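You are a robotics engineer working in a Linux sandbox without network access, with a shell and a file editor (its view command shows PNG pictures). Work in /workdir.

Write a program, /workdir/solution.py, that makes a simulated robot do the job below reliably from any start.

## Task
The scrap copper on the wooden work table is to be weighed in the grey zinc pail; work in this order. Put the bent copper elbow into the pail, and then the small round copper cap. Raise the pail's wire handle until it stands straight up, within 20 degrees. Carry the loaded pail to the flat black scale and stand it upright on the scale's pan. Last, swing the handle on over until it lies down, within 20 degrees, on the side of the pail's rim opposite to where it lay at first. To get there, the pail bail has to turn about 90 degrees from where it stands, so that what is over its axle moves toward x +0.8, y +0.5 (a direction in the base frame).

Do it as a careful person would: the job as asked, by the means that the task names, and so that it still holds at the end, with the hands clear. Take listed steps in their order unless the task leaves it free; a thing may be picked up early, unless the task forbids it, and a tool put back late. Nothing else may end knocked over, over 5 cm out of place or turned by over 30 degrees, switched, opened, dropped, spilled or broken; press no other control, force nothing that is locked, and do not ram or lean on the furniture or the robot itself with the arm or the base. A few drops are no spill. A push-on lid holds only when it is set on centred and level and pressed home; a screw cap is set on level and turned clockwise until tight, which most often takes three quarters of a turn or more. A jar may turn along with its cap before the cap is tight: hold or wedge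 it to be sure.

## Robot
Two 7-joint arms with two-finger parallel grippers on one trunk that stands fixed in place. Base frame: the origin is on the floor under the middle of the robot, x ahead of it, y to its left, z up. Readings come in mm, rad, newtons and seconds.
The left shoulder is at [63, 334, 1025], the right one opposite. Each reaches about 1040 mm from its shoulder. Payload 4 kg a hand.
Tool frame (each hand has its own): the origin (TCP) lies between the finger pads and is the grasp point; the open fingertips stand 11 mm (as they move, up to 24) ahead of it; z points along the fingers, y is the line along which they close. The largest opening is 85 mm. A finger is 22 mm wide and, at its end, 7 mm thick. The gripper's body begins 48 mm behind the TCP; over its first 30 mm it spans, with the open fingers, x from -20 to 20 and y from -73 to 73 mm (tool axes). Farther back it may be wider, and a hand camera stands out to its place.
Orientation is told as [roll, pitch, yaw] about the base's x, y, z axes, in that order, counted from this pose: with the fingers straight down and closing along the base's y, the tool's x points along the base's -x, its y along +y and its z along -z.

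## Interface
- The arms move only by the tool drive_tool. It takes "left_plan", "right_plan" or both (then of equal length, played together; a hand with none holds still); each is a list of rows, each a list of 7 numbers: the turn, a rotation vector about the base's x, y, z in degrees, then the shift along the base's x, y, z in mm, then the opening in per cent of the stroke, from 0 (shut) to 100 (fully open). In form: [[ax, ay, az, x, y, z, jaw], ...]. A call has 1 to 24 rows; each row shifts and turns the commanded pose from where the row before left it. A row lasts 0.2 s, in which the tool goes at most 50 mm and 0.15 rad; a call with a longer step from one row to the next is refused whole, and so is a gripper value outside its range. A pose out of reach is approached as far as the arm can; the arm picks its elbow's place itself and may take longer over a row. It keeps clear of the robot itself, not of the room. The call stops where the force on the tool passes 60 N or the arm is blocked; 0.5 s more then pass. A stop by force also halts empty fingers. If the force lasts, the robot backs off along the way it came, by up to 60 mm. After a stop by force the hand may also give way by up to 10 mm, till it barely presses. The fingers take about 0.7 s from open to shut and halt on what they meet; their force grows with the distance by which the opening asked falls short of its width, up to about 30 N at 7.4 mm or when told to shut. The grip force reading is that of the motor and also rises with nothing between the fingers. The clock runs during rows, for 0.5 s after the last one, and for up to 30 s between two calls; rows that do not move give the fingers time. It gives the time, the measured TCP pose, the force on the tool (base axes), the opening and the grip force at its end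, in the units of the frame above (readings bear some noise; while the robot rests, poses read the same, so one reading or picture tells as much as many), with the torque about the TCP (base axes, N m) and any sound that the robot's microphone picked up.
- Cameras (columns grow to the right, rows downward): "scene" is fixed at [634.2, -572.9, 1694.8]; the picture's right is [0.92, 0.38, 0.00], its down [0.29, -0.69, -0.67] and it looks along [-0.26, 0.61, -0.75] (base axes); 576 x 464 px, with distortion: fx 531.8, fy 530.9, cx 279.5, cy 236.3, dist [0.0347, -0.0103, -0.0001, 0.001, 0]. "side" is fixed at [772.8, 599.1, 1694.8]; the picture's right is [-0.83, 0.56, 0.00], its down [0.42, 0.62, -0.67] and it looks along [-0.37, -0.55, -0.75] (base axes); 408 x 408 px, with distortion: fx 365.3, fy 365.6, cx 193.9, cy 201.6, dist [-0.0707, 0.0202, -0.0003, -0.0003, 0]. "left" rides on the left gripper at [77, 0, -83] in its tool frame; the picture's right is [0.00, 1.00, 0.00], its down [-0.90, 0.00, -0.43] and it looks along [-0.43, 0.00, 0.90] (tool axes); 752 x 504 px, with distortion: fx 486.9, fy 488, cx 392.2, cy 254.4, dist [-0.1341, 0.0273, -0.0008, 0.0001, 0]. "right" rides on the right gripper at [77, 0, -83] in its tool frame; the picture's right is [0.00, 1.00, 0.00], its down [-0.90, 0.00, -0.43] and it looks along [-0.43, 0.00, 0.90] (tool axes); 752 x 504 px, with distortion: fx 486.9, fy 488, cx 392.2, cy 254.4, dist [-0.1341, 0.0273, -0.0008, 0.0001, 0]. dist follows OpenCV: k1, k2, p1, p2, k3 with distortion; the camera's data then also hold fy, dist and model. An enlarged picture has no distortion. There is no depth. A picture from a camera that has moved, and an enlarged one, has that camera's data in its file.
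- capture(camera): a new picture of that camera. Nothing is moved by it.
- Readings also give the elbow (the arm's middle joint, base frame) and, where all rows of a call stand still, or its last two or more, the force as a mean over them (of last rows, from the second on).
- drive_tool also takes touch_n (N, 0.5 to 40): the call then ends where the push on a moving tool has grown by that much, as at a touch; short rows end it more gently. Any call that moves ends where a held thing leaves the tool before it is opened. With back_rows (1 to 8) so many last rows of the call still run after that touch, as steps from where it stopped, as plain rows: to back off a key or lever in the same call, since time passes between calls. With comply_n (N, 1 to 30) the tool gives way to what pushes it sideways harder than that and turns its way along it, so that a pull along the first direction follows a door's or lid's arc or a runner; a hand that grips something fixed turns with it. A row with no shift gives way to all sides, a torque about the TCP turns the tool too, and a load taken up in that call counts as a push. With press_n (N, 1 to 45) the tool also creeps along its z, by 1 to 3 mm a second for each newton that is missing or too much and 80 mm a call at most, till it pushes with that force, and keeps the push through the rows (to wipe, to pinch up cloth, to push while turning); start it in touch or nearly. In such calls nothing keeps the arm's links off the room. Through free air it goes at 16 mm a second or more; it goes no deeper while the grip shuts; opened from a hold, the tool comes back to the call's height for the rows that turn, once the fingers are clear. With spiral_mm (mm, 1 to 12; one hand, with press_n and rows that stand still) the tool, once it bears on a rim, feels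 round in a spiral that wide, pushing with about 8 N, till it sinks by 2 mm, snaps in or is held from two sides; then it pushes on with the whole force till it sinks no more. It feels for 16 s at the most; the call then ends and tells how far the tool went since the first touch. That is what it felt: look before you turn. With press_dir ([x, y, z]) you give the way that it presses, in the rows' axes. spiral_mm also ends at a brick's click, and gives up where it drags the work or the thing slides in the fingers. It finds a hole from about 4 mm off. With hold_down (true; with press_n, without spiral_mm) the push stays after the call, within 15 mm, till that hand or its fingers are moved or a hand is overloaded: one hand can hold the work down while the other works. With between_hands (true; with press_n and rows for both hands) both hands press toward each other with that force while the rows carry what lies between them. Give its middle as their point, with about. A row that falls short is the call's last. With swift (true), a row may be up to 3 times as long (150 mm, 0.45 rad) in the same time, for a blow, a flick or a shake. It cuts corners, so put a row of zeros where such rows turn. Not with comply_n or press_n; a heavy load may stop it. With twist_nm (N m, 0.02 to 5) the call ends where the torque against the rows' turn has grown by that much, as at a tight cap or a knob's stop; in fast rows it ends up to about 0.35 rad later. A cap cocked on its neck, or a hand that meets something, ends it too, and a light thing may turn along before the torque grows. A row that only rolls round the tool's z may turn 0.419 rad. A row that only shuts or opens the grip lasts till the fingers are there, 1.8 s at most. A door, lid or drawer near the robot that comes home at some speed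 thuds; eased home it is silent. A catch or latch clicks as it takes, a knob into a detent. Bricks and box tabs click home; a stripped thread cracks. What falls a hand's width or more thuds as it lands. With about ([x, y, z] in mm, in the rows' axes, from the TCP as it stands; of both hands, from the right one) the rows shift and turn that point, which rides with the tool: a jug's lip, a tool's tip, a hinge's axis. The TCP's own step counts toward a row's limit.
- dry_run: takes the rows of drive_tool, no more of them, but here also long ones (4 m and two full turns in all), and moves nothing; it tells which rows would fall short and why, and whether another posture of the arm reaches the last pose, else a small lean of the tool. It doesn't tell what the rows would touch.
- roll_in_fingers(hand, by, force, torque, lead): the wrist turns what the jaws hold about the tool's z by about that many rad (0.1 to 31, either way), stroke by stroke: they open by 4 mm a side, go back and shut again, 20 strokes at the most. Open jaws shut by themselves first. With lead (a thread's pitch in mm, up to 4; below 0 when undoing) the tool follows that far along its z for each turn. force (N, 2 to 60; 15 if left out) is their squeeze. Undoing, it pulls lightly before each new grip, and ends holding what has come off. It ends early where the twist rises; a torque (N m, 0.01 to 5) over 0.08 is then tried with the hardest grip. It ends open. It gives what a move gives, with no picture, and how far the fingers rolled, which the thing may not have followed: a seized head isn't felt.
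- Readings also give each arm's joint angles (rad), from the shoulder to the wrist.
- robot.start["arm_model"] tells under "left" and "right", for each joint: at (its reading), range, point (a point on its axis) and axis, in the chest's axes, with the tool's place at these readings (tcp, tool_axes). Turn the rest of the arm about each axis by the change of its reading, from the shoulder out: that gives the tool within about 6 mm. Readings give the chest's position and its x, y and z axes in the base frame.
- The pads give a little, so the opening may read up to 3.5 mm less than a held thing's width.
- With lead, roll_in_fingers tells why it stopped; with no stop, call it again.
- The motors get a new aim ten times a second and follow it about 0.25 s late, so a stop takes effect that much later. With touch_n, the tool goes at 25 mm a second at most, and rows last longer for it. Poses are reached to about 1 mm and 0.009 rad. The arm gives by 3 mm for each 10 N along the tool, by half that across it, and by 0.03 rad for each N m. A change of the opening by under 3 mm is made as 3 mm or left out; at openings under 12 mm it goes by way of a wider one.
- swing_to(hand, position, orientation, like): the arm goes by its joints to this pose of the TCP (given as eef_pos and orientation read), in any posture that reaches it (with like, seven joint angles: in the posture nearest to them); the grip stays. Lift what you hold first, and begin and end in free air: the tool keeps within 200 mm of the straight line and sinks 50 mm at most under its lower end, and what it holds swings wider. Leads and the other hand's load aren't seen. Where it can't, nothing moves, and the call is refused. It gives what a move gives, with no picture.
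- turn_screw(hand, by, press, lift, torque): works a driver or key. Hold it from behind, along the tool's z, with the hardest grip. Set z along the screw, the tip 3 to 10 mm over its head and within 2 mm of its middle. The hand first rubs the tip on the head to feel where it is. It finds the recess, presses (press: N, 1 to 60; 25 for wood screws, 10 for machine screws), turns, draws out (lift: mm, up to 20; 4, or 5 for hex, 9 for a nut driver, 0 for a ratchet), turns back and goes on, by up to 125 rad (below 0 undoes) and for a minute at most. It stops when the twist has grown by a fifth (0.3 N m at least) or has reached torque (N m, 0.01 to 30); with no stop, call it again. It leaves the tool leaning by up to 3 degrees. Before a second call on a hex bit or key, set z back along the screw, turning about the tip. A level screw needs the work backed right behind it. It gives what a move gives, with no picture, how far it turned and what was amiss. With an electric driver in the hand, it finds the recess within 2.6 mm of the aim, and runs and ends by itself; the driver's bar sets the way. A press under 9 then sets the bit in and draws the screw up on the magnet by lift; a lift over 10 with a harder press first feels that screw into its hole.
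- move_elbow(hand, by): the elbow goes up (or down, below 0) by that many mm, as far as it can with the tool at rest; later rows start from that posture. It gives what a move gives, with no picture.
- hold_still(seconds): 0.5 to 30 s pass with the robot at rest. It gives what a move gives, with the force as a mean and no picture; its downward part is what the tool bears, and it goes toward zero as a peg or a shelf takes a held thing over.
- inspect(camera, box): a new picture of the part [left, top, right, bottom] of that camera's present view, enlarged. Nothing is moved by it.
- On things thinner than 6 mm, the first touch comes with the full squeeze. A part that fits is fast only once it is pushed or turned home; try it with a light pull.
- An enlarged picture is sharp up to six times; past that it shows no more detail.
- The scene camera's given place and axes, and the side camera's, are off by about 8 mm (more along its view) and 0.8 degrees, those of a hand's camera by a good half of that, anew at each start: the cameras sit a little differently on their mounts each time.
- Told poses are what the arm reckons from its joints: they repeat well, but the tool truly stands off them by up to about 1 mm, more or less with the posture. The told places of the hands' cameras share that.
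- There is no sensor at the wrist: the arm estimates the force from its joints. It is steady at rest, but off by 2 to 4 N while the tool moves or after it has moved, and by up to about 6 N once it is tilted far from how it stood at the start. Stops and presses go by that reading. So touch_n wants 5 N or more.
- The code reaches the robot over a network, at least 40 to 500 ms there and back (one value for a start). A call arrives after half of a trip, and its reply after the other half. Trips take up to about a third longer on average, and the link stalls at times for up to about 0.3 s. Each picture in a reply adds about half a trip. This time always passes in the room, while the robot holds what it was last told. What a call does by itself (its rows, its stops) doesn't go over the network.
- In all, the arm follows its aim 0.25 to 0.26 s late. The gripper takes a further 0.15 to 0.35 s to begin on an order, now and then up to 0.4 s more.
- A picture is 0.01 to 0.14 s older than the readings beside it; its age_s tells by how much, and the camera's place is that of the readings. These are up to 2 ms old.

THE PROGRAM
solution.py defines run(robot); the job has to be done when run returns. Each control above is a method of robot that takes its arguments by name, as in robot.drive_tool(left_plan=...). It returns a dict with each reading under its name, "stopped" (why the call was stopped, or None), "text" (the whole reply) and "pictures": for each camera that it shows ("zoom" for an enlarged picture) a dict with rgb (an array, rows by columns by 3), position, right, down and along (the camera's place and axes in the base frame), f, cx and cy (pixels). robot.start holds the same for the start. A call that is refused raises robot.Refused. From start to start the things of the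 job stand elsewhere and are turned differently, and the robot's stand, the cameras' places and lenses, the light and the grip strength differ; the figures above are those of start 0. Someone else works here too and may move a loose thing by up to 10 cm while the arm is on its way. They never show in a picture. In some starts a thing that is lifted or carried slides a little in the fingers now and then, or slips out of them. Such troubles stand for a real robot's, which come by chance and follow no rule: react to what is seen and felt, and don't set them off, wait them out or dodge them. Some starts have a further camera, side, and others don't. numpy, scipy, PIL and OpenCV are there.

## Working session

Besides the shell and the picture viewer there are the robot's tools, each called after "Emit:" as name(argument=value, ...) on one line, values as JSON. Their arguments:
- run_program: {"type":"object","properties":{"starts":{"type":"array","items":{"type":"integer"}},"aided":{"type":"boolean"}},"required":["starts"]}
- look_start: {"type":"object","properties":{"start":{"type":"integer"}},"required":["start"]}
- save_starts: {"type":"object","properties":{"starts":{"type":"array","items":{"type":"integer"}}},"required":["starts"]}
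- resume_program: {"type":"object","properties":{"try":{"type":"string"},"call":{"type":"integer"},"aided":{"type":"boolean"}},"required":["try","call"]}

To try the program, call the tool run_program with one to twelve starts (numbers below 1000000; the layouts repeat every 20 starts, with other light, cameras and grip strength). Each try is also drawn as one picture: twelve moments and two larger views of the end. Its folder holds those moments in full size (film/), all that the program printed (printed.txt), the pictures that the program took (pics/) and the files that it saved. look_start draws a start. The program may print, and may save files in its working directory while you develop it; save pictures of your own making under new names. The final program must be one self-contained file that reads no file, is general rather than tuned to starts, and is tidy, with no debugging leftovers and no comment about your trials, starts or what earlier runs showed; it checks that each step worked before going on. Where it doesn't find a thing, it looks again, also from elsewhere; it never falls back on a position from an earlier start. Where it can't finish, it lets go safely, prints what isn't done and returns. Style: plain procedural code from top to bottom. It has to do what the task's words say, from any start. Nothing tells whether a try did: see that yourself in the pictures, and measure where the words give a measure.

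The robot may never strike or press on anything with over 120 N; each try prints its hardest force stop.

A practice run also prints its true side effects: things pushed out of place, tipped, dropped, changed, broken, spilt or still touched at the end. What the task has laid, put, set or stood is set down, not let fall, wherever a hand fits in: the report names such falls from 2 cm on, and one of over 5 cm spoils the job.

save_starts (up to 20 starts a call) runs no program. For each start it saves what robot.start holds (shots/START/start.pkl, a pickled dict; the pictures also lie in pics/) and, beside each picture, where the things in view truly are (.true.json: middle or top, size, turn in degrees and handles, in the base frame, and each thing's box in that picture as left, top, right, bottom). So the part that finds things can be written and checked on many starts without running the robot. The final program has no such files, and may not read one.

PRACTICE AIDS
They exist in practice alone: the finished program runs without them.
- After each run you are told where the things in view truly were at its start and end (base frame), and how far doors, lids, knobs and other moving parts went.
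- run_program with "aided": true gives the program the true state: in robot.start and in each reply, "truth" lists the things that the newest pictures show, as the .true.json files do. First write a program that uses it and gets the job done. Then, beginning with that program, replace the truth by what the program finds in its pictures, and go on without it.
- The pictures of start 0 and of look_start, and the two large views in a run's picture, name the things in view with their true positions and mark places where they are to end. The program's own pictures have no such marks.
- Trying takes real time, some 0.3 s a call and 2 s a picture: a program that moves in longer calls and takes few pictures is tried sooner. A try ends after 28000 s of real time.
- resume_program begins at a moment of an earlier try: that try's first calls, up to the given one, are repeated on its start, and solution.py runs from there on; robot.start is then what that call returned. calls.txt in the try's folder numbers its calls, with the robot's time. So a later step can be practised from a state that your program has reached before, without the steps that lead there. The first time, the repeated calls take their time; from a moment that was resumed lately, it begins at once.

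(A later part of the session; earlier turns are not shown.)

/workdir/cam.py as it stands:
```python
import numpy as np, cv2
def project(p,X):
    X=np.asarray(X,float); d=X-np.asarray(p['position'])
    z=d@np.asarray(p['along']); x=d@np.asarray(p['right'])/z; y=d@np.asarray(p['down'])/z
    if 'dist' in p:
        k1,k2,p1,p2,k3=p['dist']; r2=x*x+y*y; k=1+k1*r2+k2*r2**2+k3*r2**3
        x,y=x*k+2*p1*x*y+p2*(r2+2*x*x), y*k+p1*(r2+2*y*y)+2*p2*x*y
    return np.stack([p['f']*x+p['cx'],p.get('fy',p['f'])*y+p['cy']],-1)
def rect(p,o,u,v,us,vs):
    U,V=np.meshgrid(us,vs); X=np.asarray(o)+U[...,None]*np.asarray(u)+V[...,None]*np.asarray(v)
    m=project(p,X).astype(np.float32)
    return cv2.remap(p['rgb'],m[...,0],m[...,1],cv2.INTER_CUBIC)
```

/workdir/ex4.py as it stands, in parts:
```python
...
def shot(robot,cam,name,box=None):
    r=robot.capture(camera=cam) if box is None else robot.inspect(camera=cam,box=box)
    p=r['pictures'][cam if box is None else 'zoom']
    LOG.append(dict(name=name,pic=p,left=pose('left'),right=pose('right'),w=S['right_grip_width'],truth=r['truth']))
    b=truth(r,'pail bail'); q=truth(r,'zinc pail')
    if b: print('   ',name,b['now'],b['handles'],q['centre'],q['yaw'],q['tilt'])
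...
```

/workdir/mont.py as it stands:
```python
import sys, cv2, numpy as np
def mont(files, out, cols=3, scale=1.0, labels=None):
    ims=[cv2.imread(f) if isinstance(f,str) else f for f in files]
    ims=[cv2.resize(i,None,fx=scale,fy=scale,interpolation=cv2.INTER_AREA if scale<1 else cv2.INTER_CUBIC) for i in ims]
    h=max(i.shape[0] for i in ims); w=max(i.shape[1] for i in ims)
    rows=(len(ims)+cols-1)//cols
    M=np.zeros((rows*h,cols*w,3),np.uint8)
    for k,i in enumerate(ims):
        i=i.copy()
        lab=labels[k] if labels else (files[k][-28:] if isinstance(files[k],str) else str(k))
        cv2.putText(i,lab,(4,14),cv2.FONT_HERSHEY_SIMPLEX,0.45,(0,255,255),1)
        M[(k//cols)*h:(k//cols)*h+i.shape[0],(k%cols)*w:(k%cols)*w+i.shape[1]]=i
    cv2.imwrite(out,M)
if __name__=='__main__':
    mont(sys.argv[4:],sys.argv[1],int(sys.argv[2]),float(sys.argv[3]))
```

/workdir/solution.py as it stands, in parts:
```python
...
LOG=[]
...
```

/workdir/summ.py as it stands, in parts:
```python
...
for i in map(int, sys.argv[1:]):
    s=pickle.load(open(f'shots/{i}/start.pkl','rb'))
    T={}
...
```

```bash
cd /workdir; cat > cal_exp.py <<'E'
import pickle,cv2,json,glob,numpy as np
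from cam import *
from scipy.spatial.transform import Rotation as Rot
from scipy.optimize import least_squares
from scipy.ndimage import map_coordinates
NOM_P=np.array([77,0,-82.3]); NOM_R=np.array([[0,1,0],[-0.9026,0,-0.4304],[-0.4304,0,0.9026]]).T
def camof(p,e,t=np.zeros(3),R=np.eye(3)):
    M=R@Rot.from_rotvec(e[3:]).as_matrix()@NOM_R
    q=dict(p); q.update(position=t+R@(NOM_P+e[:3]),right=M[:,0],down=M[:,1],along=M[:,2]); return q
def edges(g,cam,X,N,reach):
    u=project(cam,X); T=None
    return u
def pad_model(g):
    yi,yo,zr,x0,zt=g
    P=[];T=[];Nn=[];ID=[]
    for s in(-1,1):
        for z in np.linspace(-24,3,12): P.append([x0,s*yi,z]);T.append([0,0,1]);Nn.append([0,s,0]);ID.append(0)
        for z in np.linspace(-24,-2,12): P.append([x0,s*yo,z]);T.append([0,0,1]);Nn.append([0,-s,0]);ID.append(1)
        for f in np.linspace(.25,.75,6): P.append([x0,s*(yi+f*(yo-yi)),zr]);T.append([0,1,0]);Nn.append([0,0,1]);ID.append(2)
        for f in np.linspace(.25,.75,4): P.append([x0-1.6,s*(yi+f*(yo-yi)),zt]);T.append([0,1,0]);Nn.append([0,0,-1]);ID.append(3)
    return map(np.array,(P,T,Nn,ID))
def normals(cam,P,T,N):
    u=project(cam,P); t=project(cam,P+0.1*T)-u; n=np.stack([-t[:,1],t[:,0]],1); n/=np.linalg.norm(n,axis=1)[:,None]
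    s=np.sign(np.sum(n*(project(cam,P+0.1*N)-u),1)); return u,n*s[:,None]
def find(gray,u,n,reach,signed=None):
    k=np.arange(-reach,reach+.01,.25); S=u[:,None]+k[None,:,None]*n[:,None]
    v=lambda o: map_coordinates(gray,[(S+o*n[:,None])[...,1],(S+o*n[:,None])[...,0]],order=3,mode='nearest',prefilter=False)
    d=v(.7)-v(-.7)
    if signed is not None: d=np.where(signed[:,None],d,np.abs(d))
    j=np.clip(d.argmax(1),1,len(k)-2); i=np.arange(len(u)); a,b,c=d[i,j-1],d[i,j],d[i,j+1]
    off=k[j]+.25*np.clip(.5*(a-c)/np.minimum(a-2*b+c,-1e-9),-1,1)
    return u+off[:,None]*n,b
G0=np.array([43.9,50.1,-26.8,11,9.2])
def calib(p,G=G0):
    gray=cv2.GaussianBlur(p['rgb'].astype(np.float32).mean(2),(0,0),0.7)
    P,T,N,ID=pad_model(G)
    ax=np.arange(-8,8.1,.8); E=np.stack(np.meshgrid(ax,ax,ax),-1).reshape(-1,3)
    c0=camof(p,np.zeros(6)); m=ID<3
    lg=np.log(gray+10)
    def val(X):
        u=project(c0,X[None]-E[:,None]); return map_coordinates(lg,[u[...,1],u[...,0]],order=1,mode='nearest')
    d=val((P+.9*N)[m])-val((P-.9*N)[m]); sc=np.clip(d,-.3,.3).mean(1)
    e=np.r_[E[sc.argmax()],0,0,0]
    for reach in(5,3,2):
        u,n=normals(camof(p,e),P,T,N); q,st=find(gray,u,n,reach,ID<3); w=np.clip(st/6,0,1)
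        f=lambda e: np.r_[w*np.sum((project(camof(p,e),P)-q)*n,1)/.2,e[:3]/3,e[3:]/.006]
        r=least_squares(f,e,loss='soft_l1',x_scale=[1,1,1,.01,.01,.01]); e=r.x
    return e,(q,n,w),sc.max(),np.sqrt(np.mean(r.fun[:-6]**2))*.2
if __name__=='__main__':
    D=[]
    for i in range(40):
        s=pickle.load(open(f'shots/{i}/start.pkl','rb'))
        pan=[t for t in json.load(open(f'shots/{i}/pics/000_scene.true.json'))['things'] if t['name']=='kitchen scale pan'][0]['top']
        for h in('left','right'):
            p=s['pictures'][h]; e,obs,sc,rms=calib(p)
            if i<8: print(i,h,np.round(e[:3],1),np.round(np.degrees(e[3:]),2),round(sc,2),round(rms,2))
            D.append((i,h,p,e,obs,pan))
    E=np.array([d[3] for d in D]); print(E.mean(0)*[1,1,1,57.3,57.3,57.3],E.std(0)*[1,1,1,57.3,57.3,57.3])
    pickle.dump(D,open('cal.pkl','wb'))
    from mont import mont
    ims=[]
    for i,h,p,e,obs,pan in D[:24:2]:
        M=np.array([p['right'],p['down'],p['along']]).T; R=M@NOM_R.T; t=p['position']-R@NOM_P
        im=rect(camof(p,e,t,R),pan,[0,1,0],[1,0,0],np.arange(-95,95,.5),np.arange(-140,-70,.5))[...,::-1].copy()
        for a in range(0,400,20): cv2.line(im,(a+10,0),(a+10,6),(0,255,0)); cv2.line(im,(0,a),(6,a),(0,255,0))
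        ims.append(im)
    mont(ims,'view/a.png',4)
E
python3 cal_exp.py
```

```text
0 left [ 4.3 -0.  -3.6] [-0.4  -1.22 -0.69] 0.3 1.36
0 right [ 4.4 -2.5  4.1] [ 0.61 -1.85  0.32] 0.3 1.31
1 left [ 5.8  1.6 -8. ] [ 1.28 -0.46  1.27] 0.23 1.53
1 right [ 4.9  2.  -2. ] [ 1.31 -1.85  1.08] 0.3 1.31
2 left [ 2.  -4.1 -1.1] [-0.17 -1.23  0.17] 0.29 1.27
2 right [ 4.7  3.5 -3.7] [ 0.67 -1.36  0.93] 0.3 1.35
3 left [-2.3  2.  10.3] [ 0.25 -0.85  0.44] 0.23 0.97
3 right [ 3.3  4.1 -3.2] [ 1.93 -0.66  1.89] 0.3 1.41
4 left [ 6.   3.2 -5.8] [-0.2  -0.98 -0.42] 0.3 1.32
4 right [ 6.7  1.  -6.4] [-0.15 -0.76 -0.12] 0.3 1.23
5 left [ 4.3 -4.3 -5.7] [-1.89 -0.75 -1.39] 0.3 1.43
5 right [ 6.6 10.1 -5.9] [ 1.87 -1.8   1.16] 0.29 1.34
6 left [ 5.9  5.  -6.6] [-0.45 -1.49  0.74] 0.29 1.43
6 right [2.8 0.8 6. ] [ 0.44 -2.23  0.72] 0.3 1.27
7 left [ 1.3  3.4 -2.3] [ 1.42 -0.09  1.39] 0.3 1.12
7 right [ 0.6 -4.5 -3.9] [-0.73 -1.04 -0.84] 0.3 1.19
[ 2.81507773  0.61470399 -0.0500112   0.19358112 -1.29268934  0.33510534] [3.04579758 4.15973248 4.75663272 0.9150173  0.61249212 0.94576487]
```

View /workdir/view/a.png

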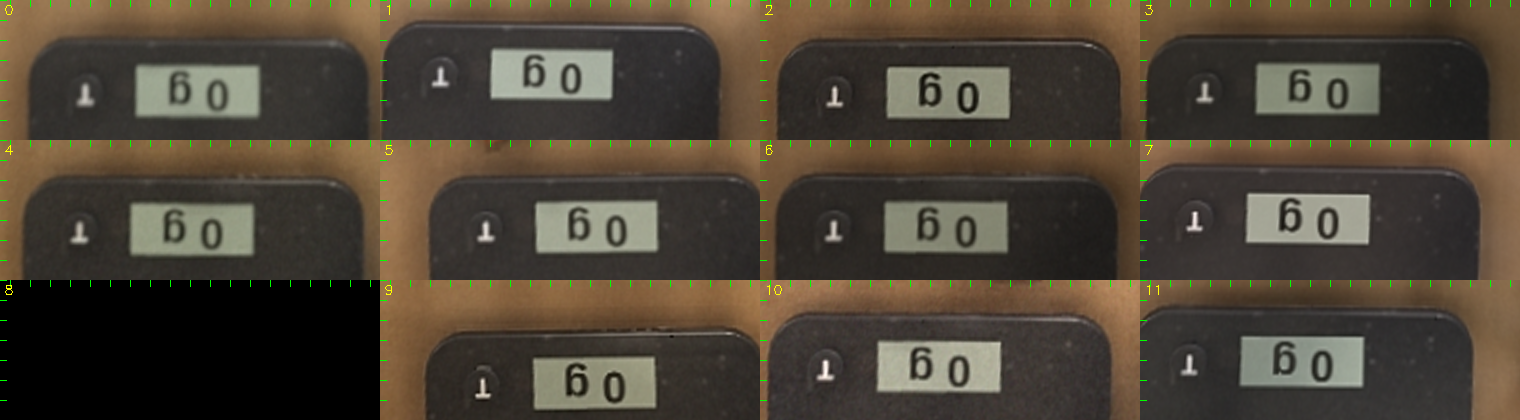

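```bash
cd /workdir; cat > t.py <<'E'
from cal_exp import *
from mont import mont
D=pickle.load(open('cal.pkl','rb'))
ims=[]
for i,h,p,e,(q,n,w),pan in [D[0],D[8]]:
    P,T,N,ID=pad_model(G0); c=camof(p,e); u=project(c,P)
    r=np.sum((u-q)*n,1); print([np.round(r[(ID==k)&(np.sign(P[:,1])==s)].mean(),2) for s in(-1,1) for k in range(4)])
    im=cv2.resize((255*(p['rgb'][...,::-1]/255.)**.7).astype(np.uint8),None,fx=3,fy=3,interpolation=cv2.INTER_CUBIC)
    for a,b in zip(u,q):
        cv2.circle(im,tuple(int(v) for v in a*3+1.5),1,(0,0,255),-1); cv2.circle(im,tuple(int(v) for v in b*3+1.5),1,(0,255,0),-1)
    ims.append(np.hstack([im[980:,330:740],im[980:,1640:2100]]))
mont(ims,'view/a.png',2)
E
python3 t.py
```

```text
[np.float64(-1.96), np.float64(-1.01), np.float64(-0.09), np.float64(-0.4), np.float64(-2.01), np.float64(-0.39), np.float64(-0.03), np.float64(-0.45)]
[np.float64(-2.01), np.float64(-0.88), np.float64(0.43), np.float64(-0.18), np.float64(-2.19), np.float64(-0.29), np.float64(-0.06), np.float64(-0.14)]
```

View /workdir/view/a.png

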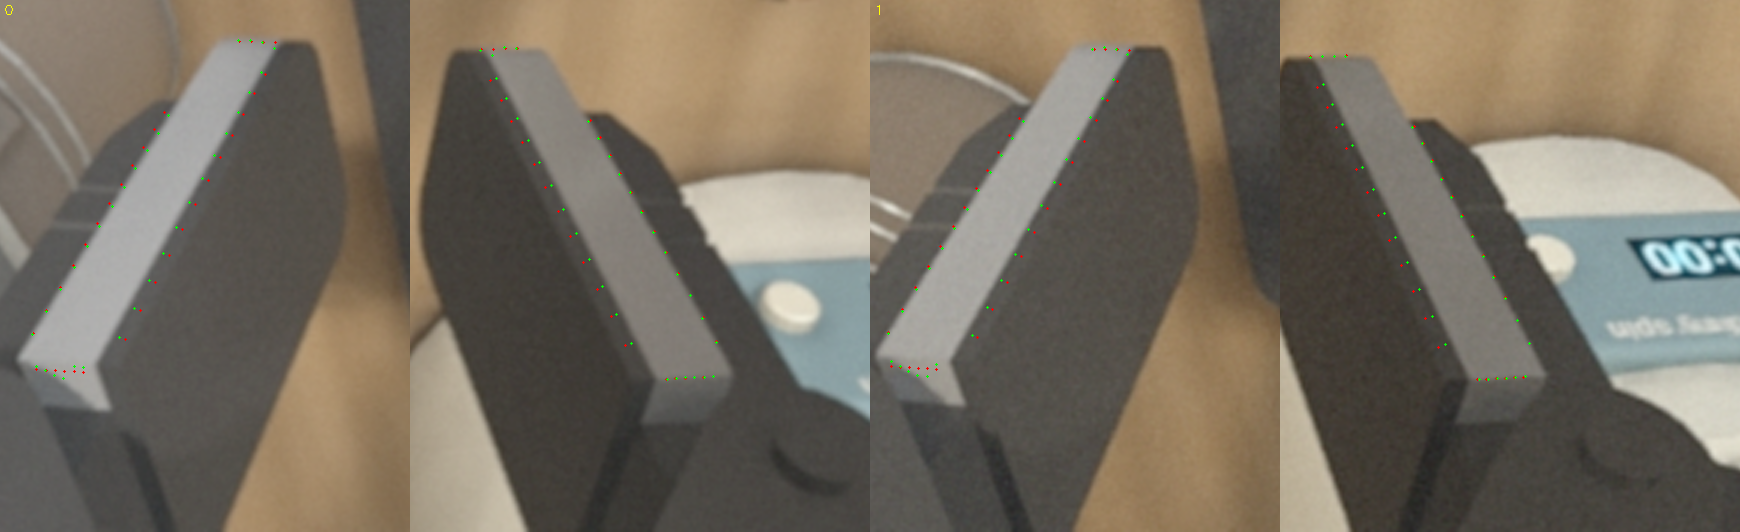

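```bash
cd /workdir; cat > cal2.py <<'E'
from cal_exp import *
import sys
def pad_model(g):
    yi,yo,zr,zt,ze,xf,yp=g
    rows=[]
    for s in(-1,1):
        for z in np.linspace(-23,3,10): rows.append(([11,s*yi,z],[0,0,1],[0,s,0],0))
        for z in np.linspace(-23,-4,10): rows.append(([11,s*yo,z],[0,0,1],[0,-s,0],1))
        for y in np.linspace(45.6,48.8,4): rows.append(([11,s*y,zr],[0,1,0],[0,0,1],2))
        for y in np.linspace(43.6,48.8,6): rows.append(([9.3,s*y,zt],[0,1,0],[0,0,-1],3))
        for x in np.linspace(-4,4,6): rows.append(([x,s*yp,ze],[1,0,0],[0,0,1],4))
        for z in np.linspace(-20,3,10): rows.append(([xf,s*yp,z],[0,0,1],[-1,0,0],5))
    return [np.array(c,float) for c in zip(*rows)]
G=np.array([44.6,49.8,-26.6,9.6,11,-11,42.6])
def calib(p,G):
    rgb=p['rgb'].astype(np.float32)
    gray=cv2.GaussianBlur(rgb.mean(2),(0,0),0.7)
    P,T,N,ID=pad_model(G)
    ax=np.arange(-11,11.1,1.); E=np.stack(np.meshgrid(ax,ax,ax),-1).reshape(-1,3)
    c0=camof(p,np.zeros(6)); lg=np.log(gray+10)
    def val(X):
        u=project(c0,X[None]-E[:,None]); return map_coordinates(lg,[u[...,1],u[...,0]],order=1,mode='nearest')
    d=val(P+.9*N)-val(P-.9*N); d=np.where(ID<2,d,np.abs(d)); sc=np.clip(d,-.3,.3).mean(1)
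    e=np.r_[E[sc.argmax()],0,0,0]
    for reach in(5,3,2):
        u,n=normals(camof(p,e),P,T,N); q,st=find(gray,u,n,reach,ID<3); w=np.clip(st/8,0,1)**2*(u[:,1]<500)
        f=lambda e: np.r_[w*np.sum((project(camof(p,e),P)-q)*n,1)/.4,e[:3]/4,e[3:]/.007]
        r=least_squares(f,e,loss='cauchy',x_scale=[1,1,1,.01,.01,.01]); e=r.x
    return e,(q,n,w),sc.max(),np.median(np.abs(r.fun[:-6]))*.4
def disp_model(d,pan):
    x0,x1,y0,y1=d; rows=[]
    for y in np.linspace(-26,26,10): rows+=[([x0,y,0],[0,1,0],[1,0,0]),([x1,y,0],[0,1,0],[-1,0,0])]
    for x in np.linspace(-113,-95,5): rows+=[([x,y0,0],[1,0,0],[0,1,0]),([x,y1,0],[1,0,0],[0,-1,0])]
    P,T,N=[np.array(c,float) for c in zip(*rows)]
    return P+pan,T,N
DG=np.array([-117,-91,-31,31.])
def tool_of(p):
    M=np.array([p['right'],p['down'],p['along']]).T; R=Rot.from_matrix(M@NOM_R.T).as_matrix(); return p['position']-R@NOM_P,R
def disp(p,e,pan):
    gray=cv2.GaussianBlur(p['rgb'].astype(np.float32).mean(2),(0,0),0.7); c=camof(p,e,*tool_of(p))
    P,T,N=disp_model(DG,pan)
    ax=np.arange(-20,20.1,1.); E=np.stack(np.meshgrid(ax,ax,[0]),-1).reshape(-1,3)
    def val(X):
        u=project(c,X[None]+E[:,None]); return map_coordinates(gray,[u[...,1],u[...,0]],order=1,mode='nearest')
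    d=val(P+1.5*N)-val(P-1.5*N); k=np.minimum(d,40).mean(1).argmax()
    u,n=normals(c,P+E[k],T,N); q,st=find(gray,u,n,2,np.ones(len(u),bool))
    return (q,n,(st>10)*1.) if (st>10).mean()>.9 else None
if __name__=='__main__':
    D0=pickle.load(open('cal.pkl','rb'))
    for it in range(2):
        D=[]
        for i,h,p,_,_,pan in D0:
            e,obs,sc,rms=calib(p,G); D.append((i,h,p,e,obs,np.array(pan),disp(p,e,np.array(pan)),sc,rms))
        E=np.array([d[3] for d in D]); U=[1,1,1,57.3,57.3,57.3]
        print('mean',np.round(E.mean(0)*U,2),'std',np.round(E.std(0)*U,2),'minscore',min(d[7] for d in D),'rms',np.percentile([d[8] for d in D],[50,100]))
        def res(x):
            g=np.r_[x[:6],42.6]; dg=x[6:10]; P=pad_model(g)[0]; out=[[(g[4]-11)/.05]]
            for k,d in enumerate(D):
                e=x[10+6*k:16+6*k]; q,n,w=d[4]
                out.append(w*np.sum((project(camof(d[2],e),P)-q)*n,1)/.4)
                if d[6] is not None:
                    q,n,w=d[6]; out.append(w*np.sum((project(camof(d[2],e,*tool_of(d[2])),disp_model(dg,d[5])[0])-q)*n,1)/2.5)
                else: out.append(np.zeros(30))
                out.append(np.r_[e[:3]/3.5,e[3:]/.007])
            return np.concatenate(out)
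        x=np.r_[G[:6],DG,E.ravel()]; m=(len(res(x))-1)//len(D)
        sp=np.zeros((1+m*len(D),len(x)),bool); sp[:,:10]=1
        for k in range(len(D)): sp[1+m*k:1+m*(k+1),10+6*k:16+6*k]=1
        from scipy.optimize._numdiff import approx_derivative, group_columns
        from scipy.sparse import csr_matrix
        grp=group_columns(sp)
        for _ in range(6):
            r=res(x); J=approx_derivative(res,x,method='2-point',sparsity=(csr_matrix(sp),grp)).toarray(); w=1/np.sqrt(1+(r/2)**2)
            x=x-np.linalg.lstsq(J*w[:,None],r*w,rcond=None)[0]
        G=np.r_[x[:6],42.6]; DG=x[6:10]; E2=x[10:].reshape(-1,6)
        ok=np.array([d[6] is not None for d in D])
        print('G',np.round(G,2),'DG',np.round(DG,2),ok.sum()); print('joint mean',np.round(E2.mean(0)*U,2),'std',np.round(E2.std(0)*U,2),'diff std',np.round((E2-E)[ok].std(0)*U,2),'diff mean',np.round((E2-E)[ok].mean(0)*U,2),'max',np.round(np.abs(E2).max(0)*U,2))
        r=res(x)[1:].reshape(len(D),-1); ID=pad_model(G)[3]
        print('res by edge',[np.round(r[:,:len(ID)][:,ID==k].std()*.4,2) for k in range(6)],'disp',r[ok,len(ID):-6].std()*2.5)
E
time python3 cal2.py
```

```text
mean [ 1.81 -0.28 -0.47 -0.08 -0.66  0.05] std [2.95 2.85 4.89 0.38 0.36 0.44] minscore 0.21237303 rms [0.26527408 0.52629038]
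G [ 44.08  49.16 -26.66   9.76  11.   -11.01  42.6 ] DG [-115.81  -91.11  -31.2    29.44] 62
joint mean [ 0.32 -0.19 -0.48 -0.05 -0.08  0.08] std [2.89 2.79 4.86 0.3  0.29 0.29] diff std [0.32 0.8  0.3  0.26 0.26 0.3 ] diff mean [-1.49 -0.05 -0.03  0.    0.58 -0.03] max [ 5.81  9.29 12.48  0.97  0.82  0.81]
res by edge [np.float64(0.12), np.float64(0.11), np.float64(0.86), np.float64(0.68), np.float64(0.4), np.float64(0.38)] disp 0.5697902732403319
mean [ 0.34 -0.18 -0.5  -0.05 -0.09  0.09] std [2.88 2.82 4.85 0.3  0.28 0.29] minscore 0.21295854 rms [0.08008365 0.22847849]
G [ 44.03  49.09 -26.65   9.76  11.01 -11.07  42.6 ] DG [-115.68  -90.99  -31.24   29.4 ] 62
joint mean [ 0.25 -0.16 -0.42 -0.04 -0.08  0.09] std [2.87 2.8  4.85 0.3  0.29 0.29] diff std [0.07 0.12 0.07 0.04 0.06 0.04] diff mean [-0.09  0.01  0.08  0.    0.01  0.01] max [ 5.87  9.27 12.59  0.98  0.84  0.67]
res by edge [np.float64(0.12), np.float64(0.1), np.float64(0.62), np.float64(0.63), np.float64(0.24), np.float64(0.24)] disp 0.4913486124431752
real	0m37.393s
user	0m36.212s
sys	0m3.470s
```

```bash
cd /workdir
python3 - <<'E'
import pickle,numpy as np
from scipy.spatial.transform import Rotation as Rot
A=[]
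for i in range(40):
    s=pickle.load(open(f'shots/{i}/start.pkl','rb'))
    for h in('left','right'):
        p=s['pictures'][h]; t=np.array(s[h+'_eef_pos']); R=Rot.from_euler('xyz',s[h+'_orientation']).as_matrix()@np.diag([-1.,1,-1])
        A.append(np.r_[R.T@(p['position']-t),R.T@p['along']])
A=np.array(A); np.set_printoptions(suppress=True,precision=4); print(A[0::2].mean(0),A[0::2].std(0)); print(A[1::2].mean(0),A[1::2].std(0))
E
mkdir -p parts; cat > parts/10_core.py <<'E'
import cv2
import numpy as np
from scipy.ndimage import map_coordinates
from scipy.optimize import least_squares
from scipy.spatial.transform import Rotation

UP = np.array([0.0, 0.0, 1.0])
HANDS = ("left", "right")
TOOL_AT_ZERO = np.diag([-1.0, 1.0, -1.0])
STROKE = 85.0
WRIST_BACK = 309.5
CAMERA_AT = np.array([77.0, 0.0, -82.6])
CAMERA_AXES = np.array([[0.0, 1.0, 0.0], [-0.9026, 0.0, -0.4304], [-0.4304, 0.0, 0.9026]]).T

state = {"readings": {}, "opening": {}, "mount": {}, "shoulder": {}}


class Trouble(Exception):
    """The job cannot be carried on."""


def unit(v):
    return np.asarray(v, float) / np.linalg.norm(v)


def level(azimuth):
    """The horizontal unit vector with this azimuth in degrees."""
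    return np.array([np.cos(np.radians(azimuth)), np.sin(np.radians(azimuth)), 0.0])


def azimuth_of(v):
    return float(np.degrees(np.arctan2(v[1], v[0])))


def wrap(angle):
    return (angle + 180.0) % 360.0 - 180.0


def tool_axes(azimuth, tilt, roll=0.0):
    """Fingers leaning from straight down toward the azimuth; with no roll the camera is on top."""
    z = level(azimuth) * np.sin(np.radians(tilt)) - UP * np.cos(np.radians(tilt))
    x = level(azimuth) * np.cos(np.radians(tilt)) + UP * np.sin(np.radians(tilt))
    return np.column_stack([x, np.cross(z, x), z]) @ Rotation.from_euler("z", roll, degrees=True).as_matrix()


def note(reply):
    state["readings"].update(reply)
    return reply


def pose_of(hand):
    readings = state["readings"]
    axes = Rotation.from_euler("xyz", readings[hand + "_orientation"]).as_matrix() @ TOOL_AT_ZERO
    return np.array(readings[hand + "_eef_pos"], float), axes


def bearing(hand, point):
    """Azimuth from the hand's shoulder to the point."""
    return azimuth_of(point - state["shoulder"][hand])


def rows_for(hand, poses, step, turn):
    """Rows that lead from the present pose through the poses, with the opening as it is asked."""
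    rows, (place, axes) = [], pose_of(hand)
    jaw = float(np.clip(100.0 * state["opening"][hand] / STROKE, 0.0, 100.0))
    for next_place, next_axes in poses:
        shift = next_place - place
        spin = Rotation.from_matrix(next_axes @ axes.T).as_rotvec()
        count = int(max(1, np.ceil(np.linalg.norm(shift) / step), np.ceil(np.linalg.norm(spin) / turn)))
        rows += [[*(np.degrees(spin) / count).tolist(), *(shift / count).tolist(), jaw]] * count
        place, axes = next_place, next_axes
    return rows


def move(robot, hand, poses, step=40.0, turn=0.13, **options):
    """Drives through the poses; tells whether the last one was reached with no stop."""
    rows = rows_for(hand, poses, step, turn)
    calls = -(-len(rows) // 24)
    for k in range(calls):
        part = rows[k * len(rows) // calls:(k + 1) * len(rows) // calls]
        if note(robot.drive_tool(**{hand + "_plan": part}, **options))["stopped"]:
            return False
    place, axes = pose_of(hand)
    turned = Rotation.from_matrix(poses[-1][1] @ axes.T).magnitude()
    return np.linalg.norm(place - poses[-1][0]) < 5.0 and turned < 0.05


def can_follow(robot, hand, poses):
    reply = robot.dry_run(**{hand + "_plan": rows_for(hand, poses, np.inf, np.inf)})
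    return "fall short" not in reply["text"]


def set_opening(robot, hand, opening):
    """Moves the fingers alone and gives the opening that they come to."""
    state["opening"][hand] = opening
    jaw = float(np.clip(100.0 * opening / STROKE, 0.0, 100.0))
    return note(robot.drive_tool(**{hand + "_plan": [[0, 0, 0, 0, 0, 0, jaw]]}))[hand + "_grip_width"]
E
cat > parts/20_camera.py <<'E'


def view_of(picture, mount, tool=None):
    """A hand camera's picture with the camera's place corrected by the error of its mount."""
    if tool is None:
        told = np.column_stack([picture["right"], picture["down"], picture["along"]])
        axes = Rotation.from_matrix(told @ CAMERA_AXES.T).as_matrix()
        tool = (picture["position"] - axes @ CAMERA_AT, axes)
    return dict(picture, tool=tool, eye=tool[0] + tool[1] @ (CAMERA_AT + mount[:3]),
                axes=tool[1] @ Rotation.from_rotvec(mount[3:]).as_matrix() @ CAMERA_AXES)


def look(robot, hand):
    view = view_of(robot.capture(camera=hand)["pictures"][hand], state["mount"][hand])
    return dict(view, opening=state["readings"][hand + "_grip_width"])


def project(view, points):
    """Pixels of base-frame points; those far outside the lens's field go far off the picture."""
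    local = (points - view["eye"]) @ view["axes"]
    depth = np.maximum(local[..., 2], 1.0)
    x, y = local[..., 0] / depth, local[..., 1] / depth
    k1, k2, p1, p2, k3 = view["dist"]
    r2 = np.minimum(x * x + y * y, 1.5)
    gain = 1 + r2 * (k1 + r2 * (k2 + r2 * k3))
    xc, yc = np.clip(x, -1.3, 1.3), np.clip(y, -1.3, 1.3)
    u = x * gain + 2 * p1 * xc * yc + p2 * (r2 + 2 * xc * xc)
    v = y * gain + p1 * (r2 + 2 * yc * yc) + 2 * p2 * xc * yc
    return np.stack([view["f"] * u + view["cx"], view["fy"] * v + view["cy"]], -1)


def sample(image, pixels):
    return map_coordinates(image, [pixels[..., 1], pixels[..., 0]], order=1, mode="nearest")


def grey_of(view):
    return cv2.GaussianBlur(view["rgb"].astype(np.float32).mean(2), (0, 0), 0.9)


def across(view, points, tangents, outward):
    """Pixels of points on edges, and the edges' normals in the picture on the side of outward."""
    pixels = project(view, points)
    along = project(view, points + 0.1 * tangents) - pixels
    normals = np.stack([-along[:, 1], along[:, 0]], 1) / (np.linalg.norm(along, axis=1)[:, None] + 1e-12)
    side = np.sum(normals * (project(view, points + 0.1 * outward) - pixels), 1)
    return pixels, normals * np.where(side < 0, -1.0, 1.0)[:, None]


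def peaks(response, offsets):
    """Place and height of the highest point of each row, between the samples."""
    rows = np.arange(len(response))
    best = np.clip(response.argmax(1), 1, len(offsets) - 2)
    before, top, after = response[rows, best - 1], response[rows, best], response[rows, best + 1]
    between = np.clip(0.5 * (before - after) / np.minimum(before - 2 * top + after, -1e-9), -1, 1)
    return offsets[best] + between * (offsets[1] - offsets[0]), top


def pad_edges():
    """Edges of the open finger pads in the tool frame: point, tangent, brighter side, whether that side is sure."""
    edges = []
    for s in (-1, 1):
        edges += [([11, s * 44.03, z], [0, 0, 1], [0, s, 0], 1) for z in np.linspace(-23, 3, 10)]
        edges += [([11, s * 49.09, z], [0, 0, 1], [0, -s, 0], 1) for z in np.linspace(-23, -4, 10)]
        edges += [([11, s * y, -26.65], [0, 1, 0], [0, 0, 1], 1) for y in np.linspace(45.2, 48.2, 4)]
        edges += [([9.3, s * y, 9.76], [0, 1, 0], [0, 0, -1], 0) for y in np.linspace(43.6, 48.4, 6)]
        edges += [([x, s * 42.6, 11], [1, 0, 0], [0, 0, 1], 0) for x in np.linspace(-4, 4, 6)]
        edges += [([-11.07, s * 42.6, z], [0, 0, 1], [-1, 0, 0], 0) for z in np.linspace(-20, 3, 10)]
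    return [np.array(column, float) for column in zip(*edges)]


def find_mount(pictures):
    """Error of a hand camera's mount (shift, rotation vector) from pictures of its open fingers, and the share of edges that fit."""
    tool = (np.zeros(3), np.eye(3))
    points, tangents, brighter, sure = pad_edges()
    greys = [grey_of(picture) for picture in pictures]
    told = view_of(pictures[0], np.zeros(6), tool)
    span, depth = np.arange(-11.0, 11.1), np.arange(-18.0, 18.1, 1.5)
    shifts = np.stack(np.meshgrid(span, span, depth), -1).reshape(-1, 3) @ CAMERA_AXES.T
    sides = [project(told, (points + s * brighter)[::2] - shifts[:, None]) for s in (0.9, -0.9)]
    score = 0
    for grey in greys:
        contrast = sample(np.log(grey + 10), sides[0]) - sample(np.log(grey + 10), sides[1])
        score = score + np.clip(np.where(sure[::2], contrast, np.abs(contrast)), -0.3, 0.3).mean(1)
    mount = np.r_[shifts[score.argmax()], 0, 0, 0]
    for reach in (5, 3, 2):
        pixels, normals = across(view_of(pictures[0], mount, tool), points, tangents, brighter)
        offsets = np.arange(-reach, reach + 0.01, 0.25)
        line = pixels[:, None] + offsets[:, None] * normals[:, None]
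        steps = [sample(g, line + 0.7 * normals[:, None]) - sample(g, line - 0.7 * normals[:, None]) for g in greys]
        found, strength = peaks(np.mean([np.where(sure[:, None], s, np.abs(s)) for s in steps], 0), offsets)
        weight = np.clip(strength / 8, 0, 1) ** 2 * (pixels[:, 1] < len(greys[0]) - 4)

        def misses(guess):
            return np.sum((project(view_of(pictures[0], guess, tool), points) - pixels) * normals, 1) - found

        mount = least_squares(lambda m: np.r_[weight * misses(m) / 0.4, m[:3] / 4, m[3:] / 0.006], mount,
                              loss="cauchy", x_scale=[1, 1, 1, 0.01, 0.01, 0.01]).x
    return mount, float(np.mean((np.abs(misses(mount)) < 0.7) & (strength > 2)))
E
cat > ex5.py <<'E'

def truth(r,name):
    for t in r['truth']:
        if t['name']==name: return t
def run(robot):
    import pickle
    note(robot.start); LOG=[]
    for h,s in(('left',1),('right',-1)):
        state['opening'][h]=85; state['shoulder'][h]=np.array([63,334.*s,1025])
        state['mount'][h],q=find_mount([robot.start['pictures'][h]]); print(h,np.round(state['mount'][h],3),q)
    T=robot.start['truth']
    def shot(h,name):
        LOG.append(dict(look(robot,h),name=name,hand=h)); print(name,np.round(pose_of(h)[0]),state['readings'][h+'_joint angles'],state['readings'][h+'_elbow'])
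    for h,y,t in(('left',250,20),('right',-180,28)):
        p,_=pose_of(h)
        print(move(robot,h,[(p,tool_axes(bearing(h,p),0)),(np.array([510,y,1256.]),tool_axes(0,t))]))
        shot(h,'survey')
    c=np.array(truth(robot.start,'zinc pail')['centre'])+[0,0,70]
    az=bearing('right',c); R=tool_axes(az,25)
    print(move(robot,'right',[(c+UP*270-R@CAMERA_AT,R)])); shot('right','pail')
    R=tool_axes(az,45); print(move(robot,'right',[(c+UP*50-level(az)*100,R)])); shot('right','pail_obl')
    for n in('copper elbow','pipe cap'):
        c=np.array(truth(robot.start,n)['centre']); R=tool_axes(bearing('left',c),20)
        P=[(c-R[:,2]*220,R),(c-R[:,2]*70,R)]
        print(can_follow(robot,'left',P),move(robot,'left',P)); shot('left',n); move(robot,'left',P[:1])
    pickle.dump((T,LOG),open('log.pkl','wb'))
E
cat parts/10_core.py parts/20_camera.py ex5.py > solution.py; python3 - <<'E'
import pickle,numpy as np,time
exec(open('parts/10_core.py').read()+open('parts/20_camera.py').read())
t=time.time();Q=[]
for i in range(40):
    s=pickle.load(open(f'shots/{i}/start.pkl','rb'))
    for h in HANDS: Q.append(np.r_[find_mount([s['pictures'][h]])])
Q=np.array(Q);print(Q.mean(0),Q.std(0),np.sort(Q[:,6])[:8],(time.time()-t)/80)
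E
```

```text
[ 76.9822   0.0332 -83.8021  -0.4302  -0.0001   0.9027] [0.4756 0.5119 0.2656 0.0009 0.0011 0.0004]
[ 76.8553  -0.0012 -82.1416  -0.4301  -0.0003   0.9028] [0.2001 0.211  0.2166 0.001  0.0011 0.0005]
[ 2.11547824e-01 -1.76150465e-01 -2.48428700e-01 -7.81561391e-04
 -9.09914529e-04  1.47402463e-03  8.86005435e-01] [2.86994898e+00 2.80419595e+00 4.87894899e+00 5.16574902e-03
 4.74177997e-03 4.87653157e-03 5.12426441e-02] [0.66304348 0.7173913  0.77173913 0.81521739 0.81521739 0.81521739
 0.82608696 0.82608696] 0.11708996891975403
```

Emit:
run_program(starts=[3,5,8], aided=true)

```text
start 3: the program ran to its end; ended at 25 s after 18 calls; force stops 0; side effects: none; picture: runs/008_start3/film.png
truly, at the start (base frame, mm): copper elbow middle [477.0, 265.0, 869.0], turned -159.0 degrees; zinc pail middle [698.0, -140.0, 930.0], turned -80.0 degrees; pipe cap middle [458.0, 131.0, 867.0], turned 58.0 degrees; pail bail middle [758.0, -130.0, 986.0], turned to -0.0 degrees (shut 0.0, open 180.0); kitchen scale pan top [638.0, 70.0, 878.0], turned -90.0 degrees; kitchen scale tare button middle [534.0, 15.0, 879.0], slid to -0.0 (shut 0.0, open 2.0); kitchen scale middle [620.0, 70.0, 869.0], turned -90.0 degrees
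truly, at the end (base frame, mm): copper elbow middle [477.0, 265.0, 869.0], turned -159.0 degrees; zinc pail middle [698.0, -140.0, 930.0], turned -80.0 degrees; pipe cap middle [458.0, 131.0, 867.0], turned 58.0 degrees; pail bail middle [758.0, -130.0, 986.0], turned to -0.0 degrees (shut 0.0, open 180.0); kitchen scale pan top [638.0, 70.0, 878.0], turned -90.0 degrees; kitchen scale tare button middle [534.0, 15.0, 879.0], slid to -0.0 (shut 0.0, open 2.0); filter flush valve middle [826.0, -154.0, 1210.0], turned to 0.0 degrees (shut 0.0, open 90.0); kitchen scale middle [620.0, 70.0, 869.0], turned -90.0 degrees; main water valve middle [826.0, -350.0, 1160.0], turned to 90.0 degrees (shut 0.0, open 90.0); thread tape middle [510.0, 380.0, 867.0], turned 6.0 degrees; drip jug middle [712.0, 257.0, 915.0], turned -160.0 degrees; water tester middle [923.0, 40.0, 868.0], turned 180.0 degrees
truly, parts that move: pail bail turns from 0 (shut) to 180 (open) degrees: -0 at the start, -0 to -0 on the way, -0 at the end; kitchen scale tare button slides from 0 (shut) to 2 (open) mm: -0 at the start, -0 to -0 on the way, -0 at the end; spin dryer lid turns from 0 (shut) to 95 (open) degrees: -0 at the start, -0 to -0 on the way, -0 at the end; spin button slides from 0 (shut) to 3 (open) mm: -0 at the start, -0 to -0 on the way, -0 at the end; filter flush valve turns from 0 (shut) to 90 (open) degrees: 0 at the start, 0 to 0 on the way, 0 at the end; main water valve turns from 0 (shut) to 90 (open) degrees: 90 at the start, 90 to 90 on the way, 90 at the end
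left [-4.589e+00  6.200e-01  1.072e+01 -2.000e-03  4.000e-03 -1.000e-03] 0.8804347826086957
right [ 1.623e+00 -1.857e+00 -2.437e+00  3.000e-03 -2.000e-03 -2.000e-03] 0.9130434782608695
True
survey [ 511.  252. 1256.] [0.422, 0.133, 0.255, 1.1, 0.026, 1.571, -0.169] [115.0, 311.1, 1441.9]
True
survey [ 510. -180. 1256.] [0.428, 0.096, -0.033, 1.196, 0.218, 1.415, -0.45] [99.3, -318.0, 1444.0]
True
pail [ 665. -150. 1162.] [0.25, 0.463, -0.059, 0.981, 0.021, 1.258, 0.003] [243.0, -288.9, 1400.9]
True
pail_obl [ 602. -170. 1051.] [0.223, 0.195, -0.066, 1.939, 0.03, 0.22, -0.016] [141.1, -317.0, 1438.0]
True True
copper elbow [454. 270. 935.] [0.424, 0.15, 0.316, 2.18, -0.129, 0.475, 0.148] [121.0, 309.1, 1441.1]
True True
pipe cap [437. 142. 933.] [0.56, 0.201, 0.122, 2.117, -0.072, 0.478, 0.08] [135.0, 290.0, 1437.0]

start 5: the program ran to its end; ended at 31 s after 18 calls; force stops 0; side effects: none; picture: runs/008_start5/film.png
truly, at the start (base frame, mm): copper elbow middle [473.0, -80.0, 869.0], turned -62.0 degrees; zinc pail middle [636.0, -243.0, 930.0], turned -95.0 degrees; pipe cap middle [566.0, 325.0, 867.0], turned -106.0 degrees; pail bail middle [697.0, -248.0, 986.0], turned to -0.0 degrees (shut 0.0, open 180.0); kitchen scale pan top [638.0, -30.0, 878.0], turned -90.0 degrees; kitchen scale tare button middle [534.0, -85.0, 879.0], slid to -0.0 (shut 0.0, open 2.0)
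truly, at the end (base frame, mm): copper elbow middle [473.0, -80.0, 869.0], turned -62.0 degrees; zinc pail middle [636.0, -243.0, 930.0], turned -95.0 degrees; pipe cap middle [566.0, 325.0, 867.0], turned -106.0 degrees; pail bail middle [697.0, -248.0, 986.0], turned to -0.0 degrees (shut 0.0, open 180.0); kitchen scale pan top [638.0, -30.0, 878.0], turned -90.0 degrees; spin button middle [631.0, 330.0, 948.0], slid to -0.0 (shut 0.0, open 3.0); thread tape middle [510.0, 280.0, 867.0], turned 6.0 degrees; kitchen scale tare button middle [534.0, -85.0, 879.0], slid to -0.0 (shut 0.0, open 2.0); kitchen scale middle [620.0, -30.0, 869.0], turned -90.0 degrees; spin dryer middle [777.0, 331.0, 1030.0], turned -90.0 degrees; spin dryer lid middle [780.0, 370.0, 1207.0], turned to -0.0 degrees (shut 0.0, open 95.0); drip jug middle [712.0, 157.0, 915.0], turned -160.0 degrees; filter flush valve middle [826.0, -254.0, 1210.0], turned to 0.0 degrees (shut 0.0, open 90.0); main water valve middle [826.0, -450.0, 1160.0], turned to 90.0 degrees (shut 0.0, open 90.0)
truly, parts that move: pail bail turns from 0 (shut) to 180 (open) degrees: -0 at the start, -0 to -0 on the way, -0 at the end; kitchen scale tare button slides from 0 (shut) to 2 (open) mm: -0 at the start, -0 to -0 on the way, -0 at the end; spin dryer lid turns from 0 (shut) to 95 (open) degrees: -0 at the start, -0 to -0 on the way, -0 at the end; spin button slides from 0 (shut) to 3 (open) mm: -0 at the start, -0 to -0 on the way, -0 at the end; filter flush valve turns from 0 (shut) to 90 (open) degrees: 0 at the start, 0 to 0 on the way, 0 at the end; main water valve turns from 0 (shut) to 90 (open) degrees: 90 at the start, 90 to 90 on the way, 90 at the end
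left [ 2.243e+00  5.060e-01 -5.404e+00 -5.000e-03  1.000e-03  1.000e-03] 0.9347826086956522
right [ 3.601e+00  4.378e+00 -6.844e+00  0.000e+00 -1.000e-03 -1.000e-02] 0.8695652173913043
True
survey [ 510.  250. 1256.] [0.394, 0.133, 0.215, 1.098, 0.033, 1.571, -0.182] [115.2, 312.9, 1442.0]
True
survey [ 510. -180. 1256.] [0.817, 0.087, 0.421, 1.211, 0.152, 1.403, -0.396] [91.0, -305.1, 1444.0]
True
pail [ 600. -248. 1163.] [0.534, 0.248, 0.534, 1.321, -0.19, 1.164, 0.15] [153.9, -281.0, 1432.1]
True
pail_obl [ 538. -258. 1050.] [0.621, -0.002, 0.483, 2.166, -0.045, 0.199, 0.061] [65.0, -334.1, 1445.9]
True True
copper elbow [456. -62. 936.] [0.728, 0.469, -0.068, 1.689, 0.049, 0.634, -0.026] [205.1, 208.1, 1399.9]
True True
pipe cap [542. 325. 934.] [0.209, 0.325, 0.265, 1.939, -0.197, 0.552, 0.204] [193.9, 306.9, 1423.1]

start 8: the program ran to its end; ended at 28 s after 18 calls; force stops 0; side effects: none; picture: runs/008_start8/film.png
truly, at the start (base frame, mm): copper elbow middle [646.0, 250.0, 869.0], turned -163.0 degrees; zinc pail middle [586.0, -248.0, 930.0], turned 178.0 degrees; pipe cap middle [642.0, 166.0, 867.0], turned 88.0 degrees; pail bail middle [584.0, -309.0, 986.0], turned to -0.0 degrees (shut 0.0, open 180.0); kitchen scale pan top [688.0, -30.0, 878.0], turned -90.0 degrees; spin button middle [681.0, 330.0, 948.0], slid to -0.0 (shut 0.0, open 3.0); kitchen scale tare button middle [584.0, -85.0, 879.0], slid to -0.0 (shut 0.0, open 2.0); spin dryer lid middle [830.0, 370.0, 1207.0], turned to -0.0 degrees (shut 0.0, open 95.0)
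truly, at the end (base frame, mm): copper elbow middle [646.0, 250.0, 869.0], turned -163.0 degrees; zinc pail middle [586.0, -248.0, 930.0], turned 178.0 degrees; pipe cap middle [642.0, 166.0, 867.0], turned 88.0 degrees; pail bail middle [584.0, -309.0, 986.0], turned to -0.0 degrees (shut 0.0, open 180.0); kitchen scale pan top [688.0, -30.0, 878.0], turned -90.0 degrees; spin button middle [681.0, 330.0, 948.0], slid to -0.0 (shut 0.0, open 3.0); thread tape middle [560.0, 280.0, 867.0], turned 6.0 degrees; drip jug middle [762.0, 157.0, 915.0], turned -160.0 degrees; kitchen scale tare button middle [584.0, -85.0, 879.0], slid to -0.0 (shut 0.0, open 2.0); kitchen scale middle [670.0, -30.0, 869.0], turned -90.0 degrees; spin dryer middle [827.0, 331.0, 1030.0], turned -90.0 degrees; spin dryer lid middle [830.0, 370.0, 1207.0], turned to -0.0 degrees (shut 0.0, open 95.0); filter flush valve middle [876.0, -254.0, 1210.0], turned to 0.0 degrees (shut 0.0, open 90.0); main water valve middle [876.0, -450.0, 1160.0], turned to 90.0 degrees (shut 0.0, open 90.0)
truly, parts that move: pail bail turns from 0 (shut) to 180 (open) degrees: -0 at the start, -0 to -0 on the way, -0 at the end; spin button slides from 0 (shut) to 3 (open) mm: -0 at the start, -0 to -0 on the way, -0 at the end; kitchen scale tare button slides from 0 (shut) to 2 (open) mm: -0 at the start, -0 to -0 on the way, -0 at the end; spin dryer lid turns from 0 (shut) to 95 (open) degrees: -0 at the start, -0 to -0 on the way, -0 at the end; filter flush valve turns from 0 (shut) to 90 (open) degrees: 0 at the start, 0 to 0 on the way, 0 at the end; main water valve turns from 0 (shut) to 90 (open) degrees: 90 at the start, 90 to 90 on the way, 90 at the end
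left [ 0.693  0.741 -0.412 -0.005 -0.001  0.002] 0.8804347826086957
right [-8.190e-01  5.504e+00 -8.800e-02 -6.000e-03  2.000e-03  1.000e-03] 0.8369565217391305
True
survey [ 510.  252. 1256.] [0.094, 0.14, -0.164, 1.093, 0.112, 1.573, -0.234] [118.1, 329.8, 1442.1]
True
survey [ 510. -180. 1256.] [-0.298, 0.178, -0.962, 1.178, 0.426, 1.456, -0.592] [123.8, -358.1, 1440.1]
True
pail [ 551. -254. 1163.] [-0.599, 0.211, -0.937, 1.429, 0.241, 1.147, -0.171] [124.1, -383.2, 1437.2]
True
pail_obl [ 488. -265. 1050.] [-0.52, -0.12, -0.579, 2.255, -0.532, 0.234, 0.543] [10.1, -309.1, 1441.9]
True True
copper elbow [622. 253. 934.] [0.045, 0.494, -0.124, 1.656, 0.094, 0.644, -0.073] [259.1, 326.1, 1396.0]
True True
pipe cap [619. 173. 934.] [0.162, 0.527, -0.164, 1.606, 0.136, 0.672, -0.103] [269.1, 300.9, 1388.9]
```

```bash
cd /workdir; cat > lib.py <<'E'
import glob,pickle,json,sys
import numpy as np
for _f in sorted(glob.glob('/workdir/parts/*.py')): exec(compile(open(_f).read(),_f,'exec'))
from mont import mont
np.set_printoptions(suppress=True,precision=2,linewidth=200)
E
python3 - <<'E'
from lib import *
import re
ims=[]
for s in (3,5,8):
    T,L=pickle.load(open(f'runs/008_start{s}/log.pkl','rb'))
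    P=[np.array(re.findall(r'\[(.*?)\]',l)[0].split(),float) for l in open(f'runs/008_start{s}/printed.txt') if l.count('[')==3]
    for v,p in zip(L,P): print(v['hand'],v['name'],v['tool'][1].T@(v['tool'][0]-p))
    if s!=5: ims+=[v['rgb'][...,::-1] for v in L]
mont(ims,'view/a.png',3,0.75)
E
```

```text
left survey [ 0.28  0.4  -1.18]
right survey [ 0.09 -0.39  0.62]
right pail [-0.84  0.06 -0.43]
right pail_obl [-0.74 -0.33  0.47]
left copper elbow [ 0.51 -0.02 -1.13]
left pipe cap [ 1.04 -0.32 -0.62]
left survey [ 0.06 -0.02 -1.3 ]
right survey [-0.22 -0.25  0.69]
right pail [ 0.29 -0.03  0.59]
right pail_obl [-0.82 -0.07  0.12]
left copper elbow [ 0.15 -0.22 -1.32]
left pipe cap [ 0.1  -0.03 -1.04]
left survey [-0.39  0.96 -1.07]
right survey [-0.36 -0.04  0.76]
right pail [-0.49  0.3   0.29]
right pail_obl [-1.27 -0.1   0.09]
left copper elbow [ 0.09  0.8  -1.33]
left pipe cap [-0.    0.81 -0.69]
```

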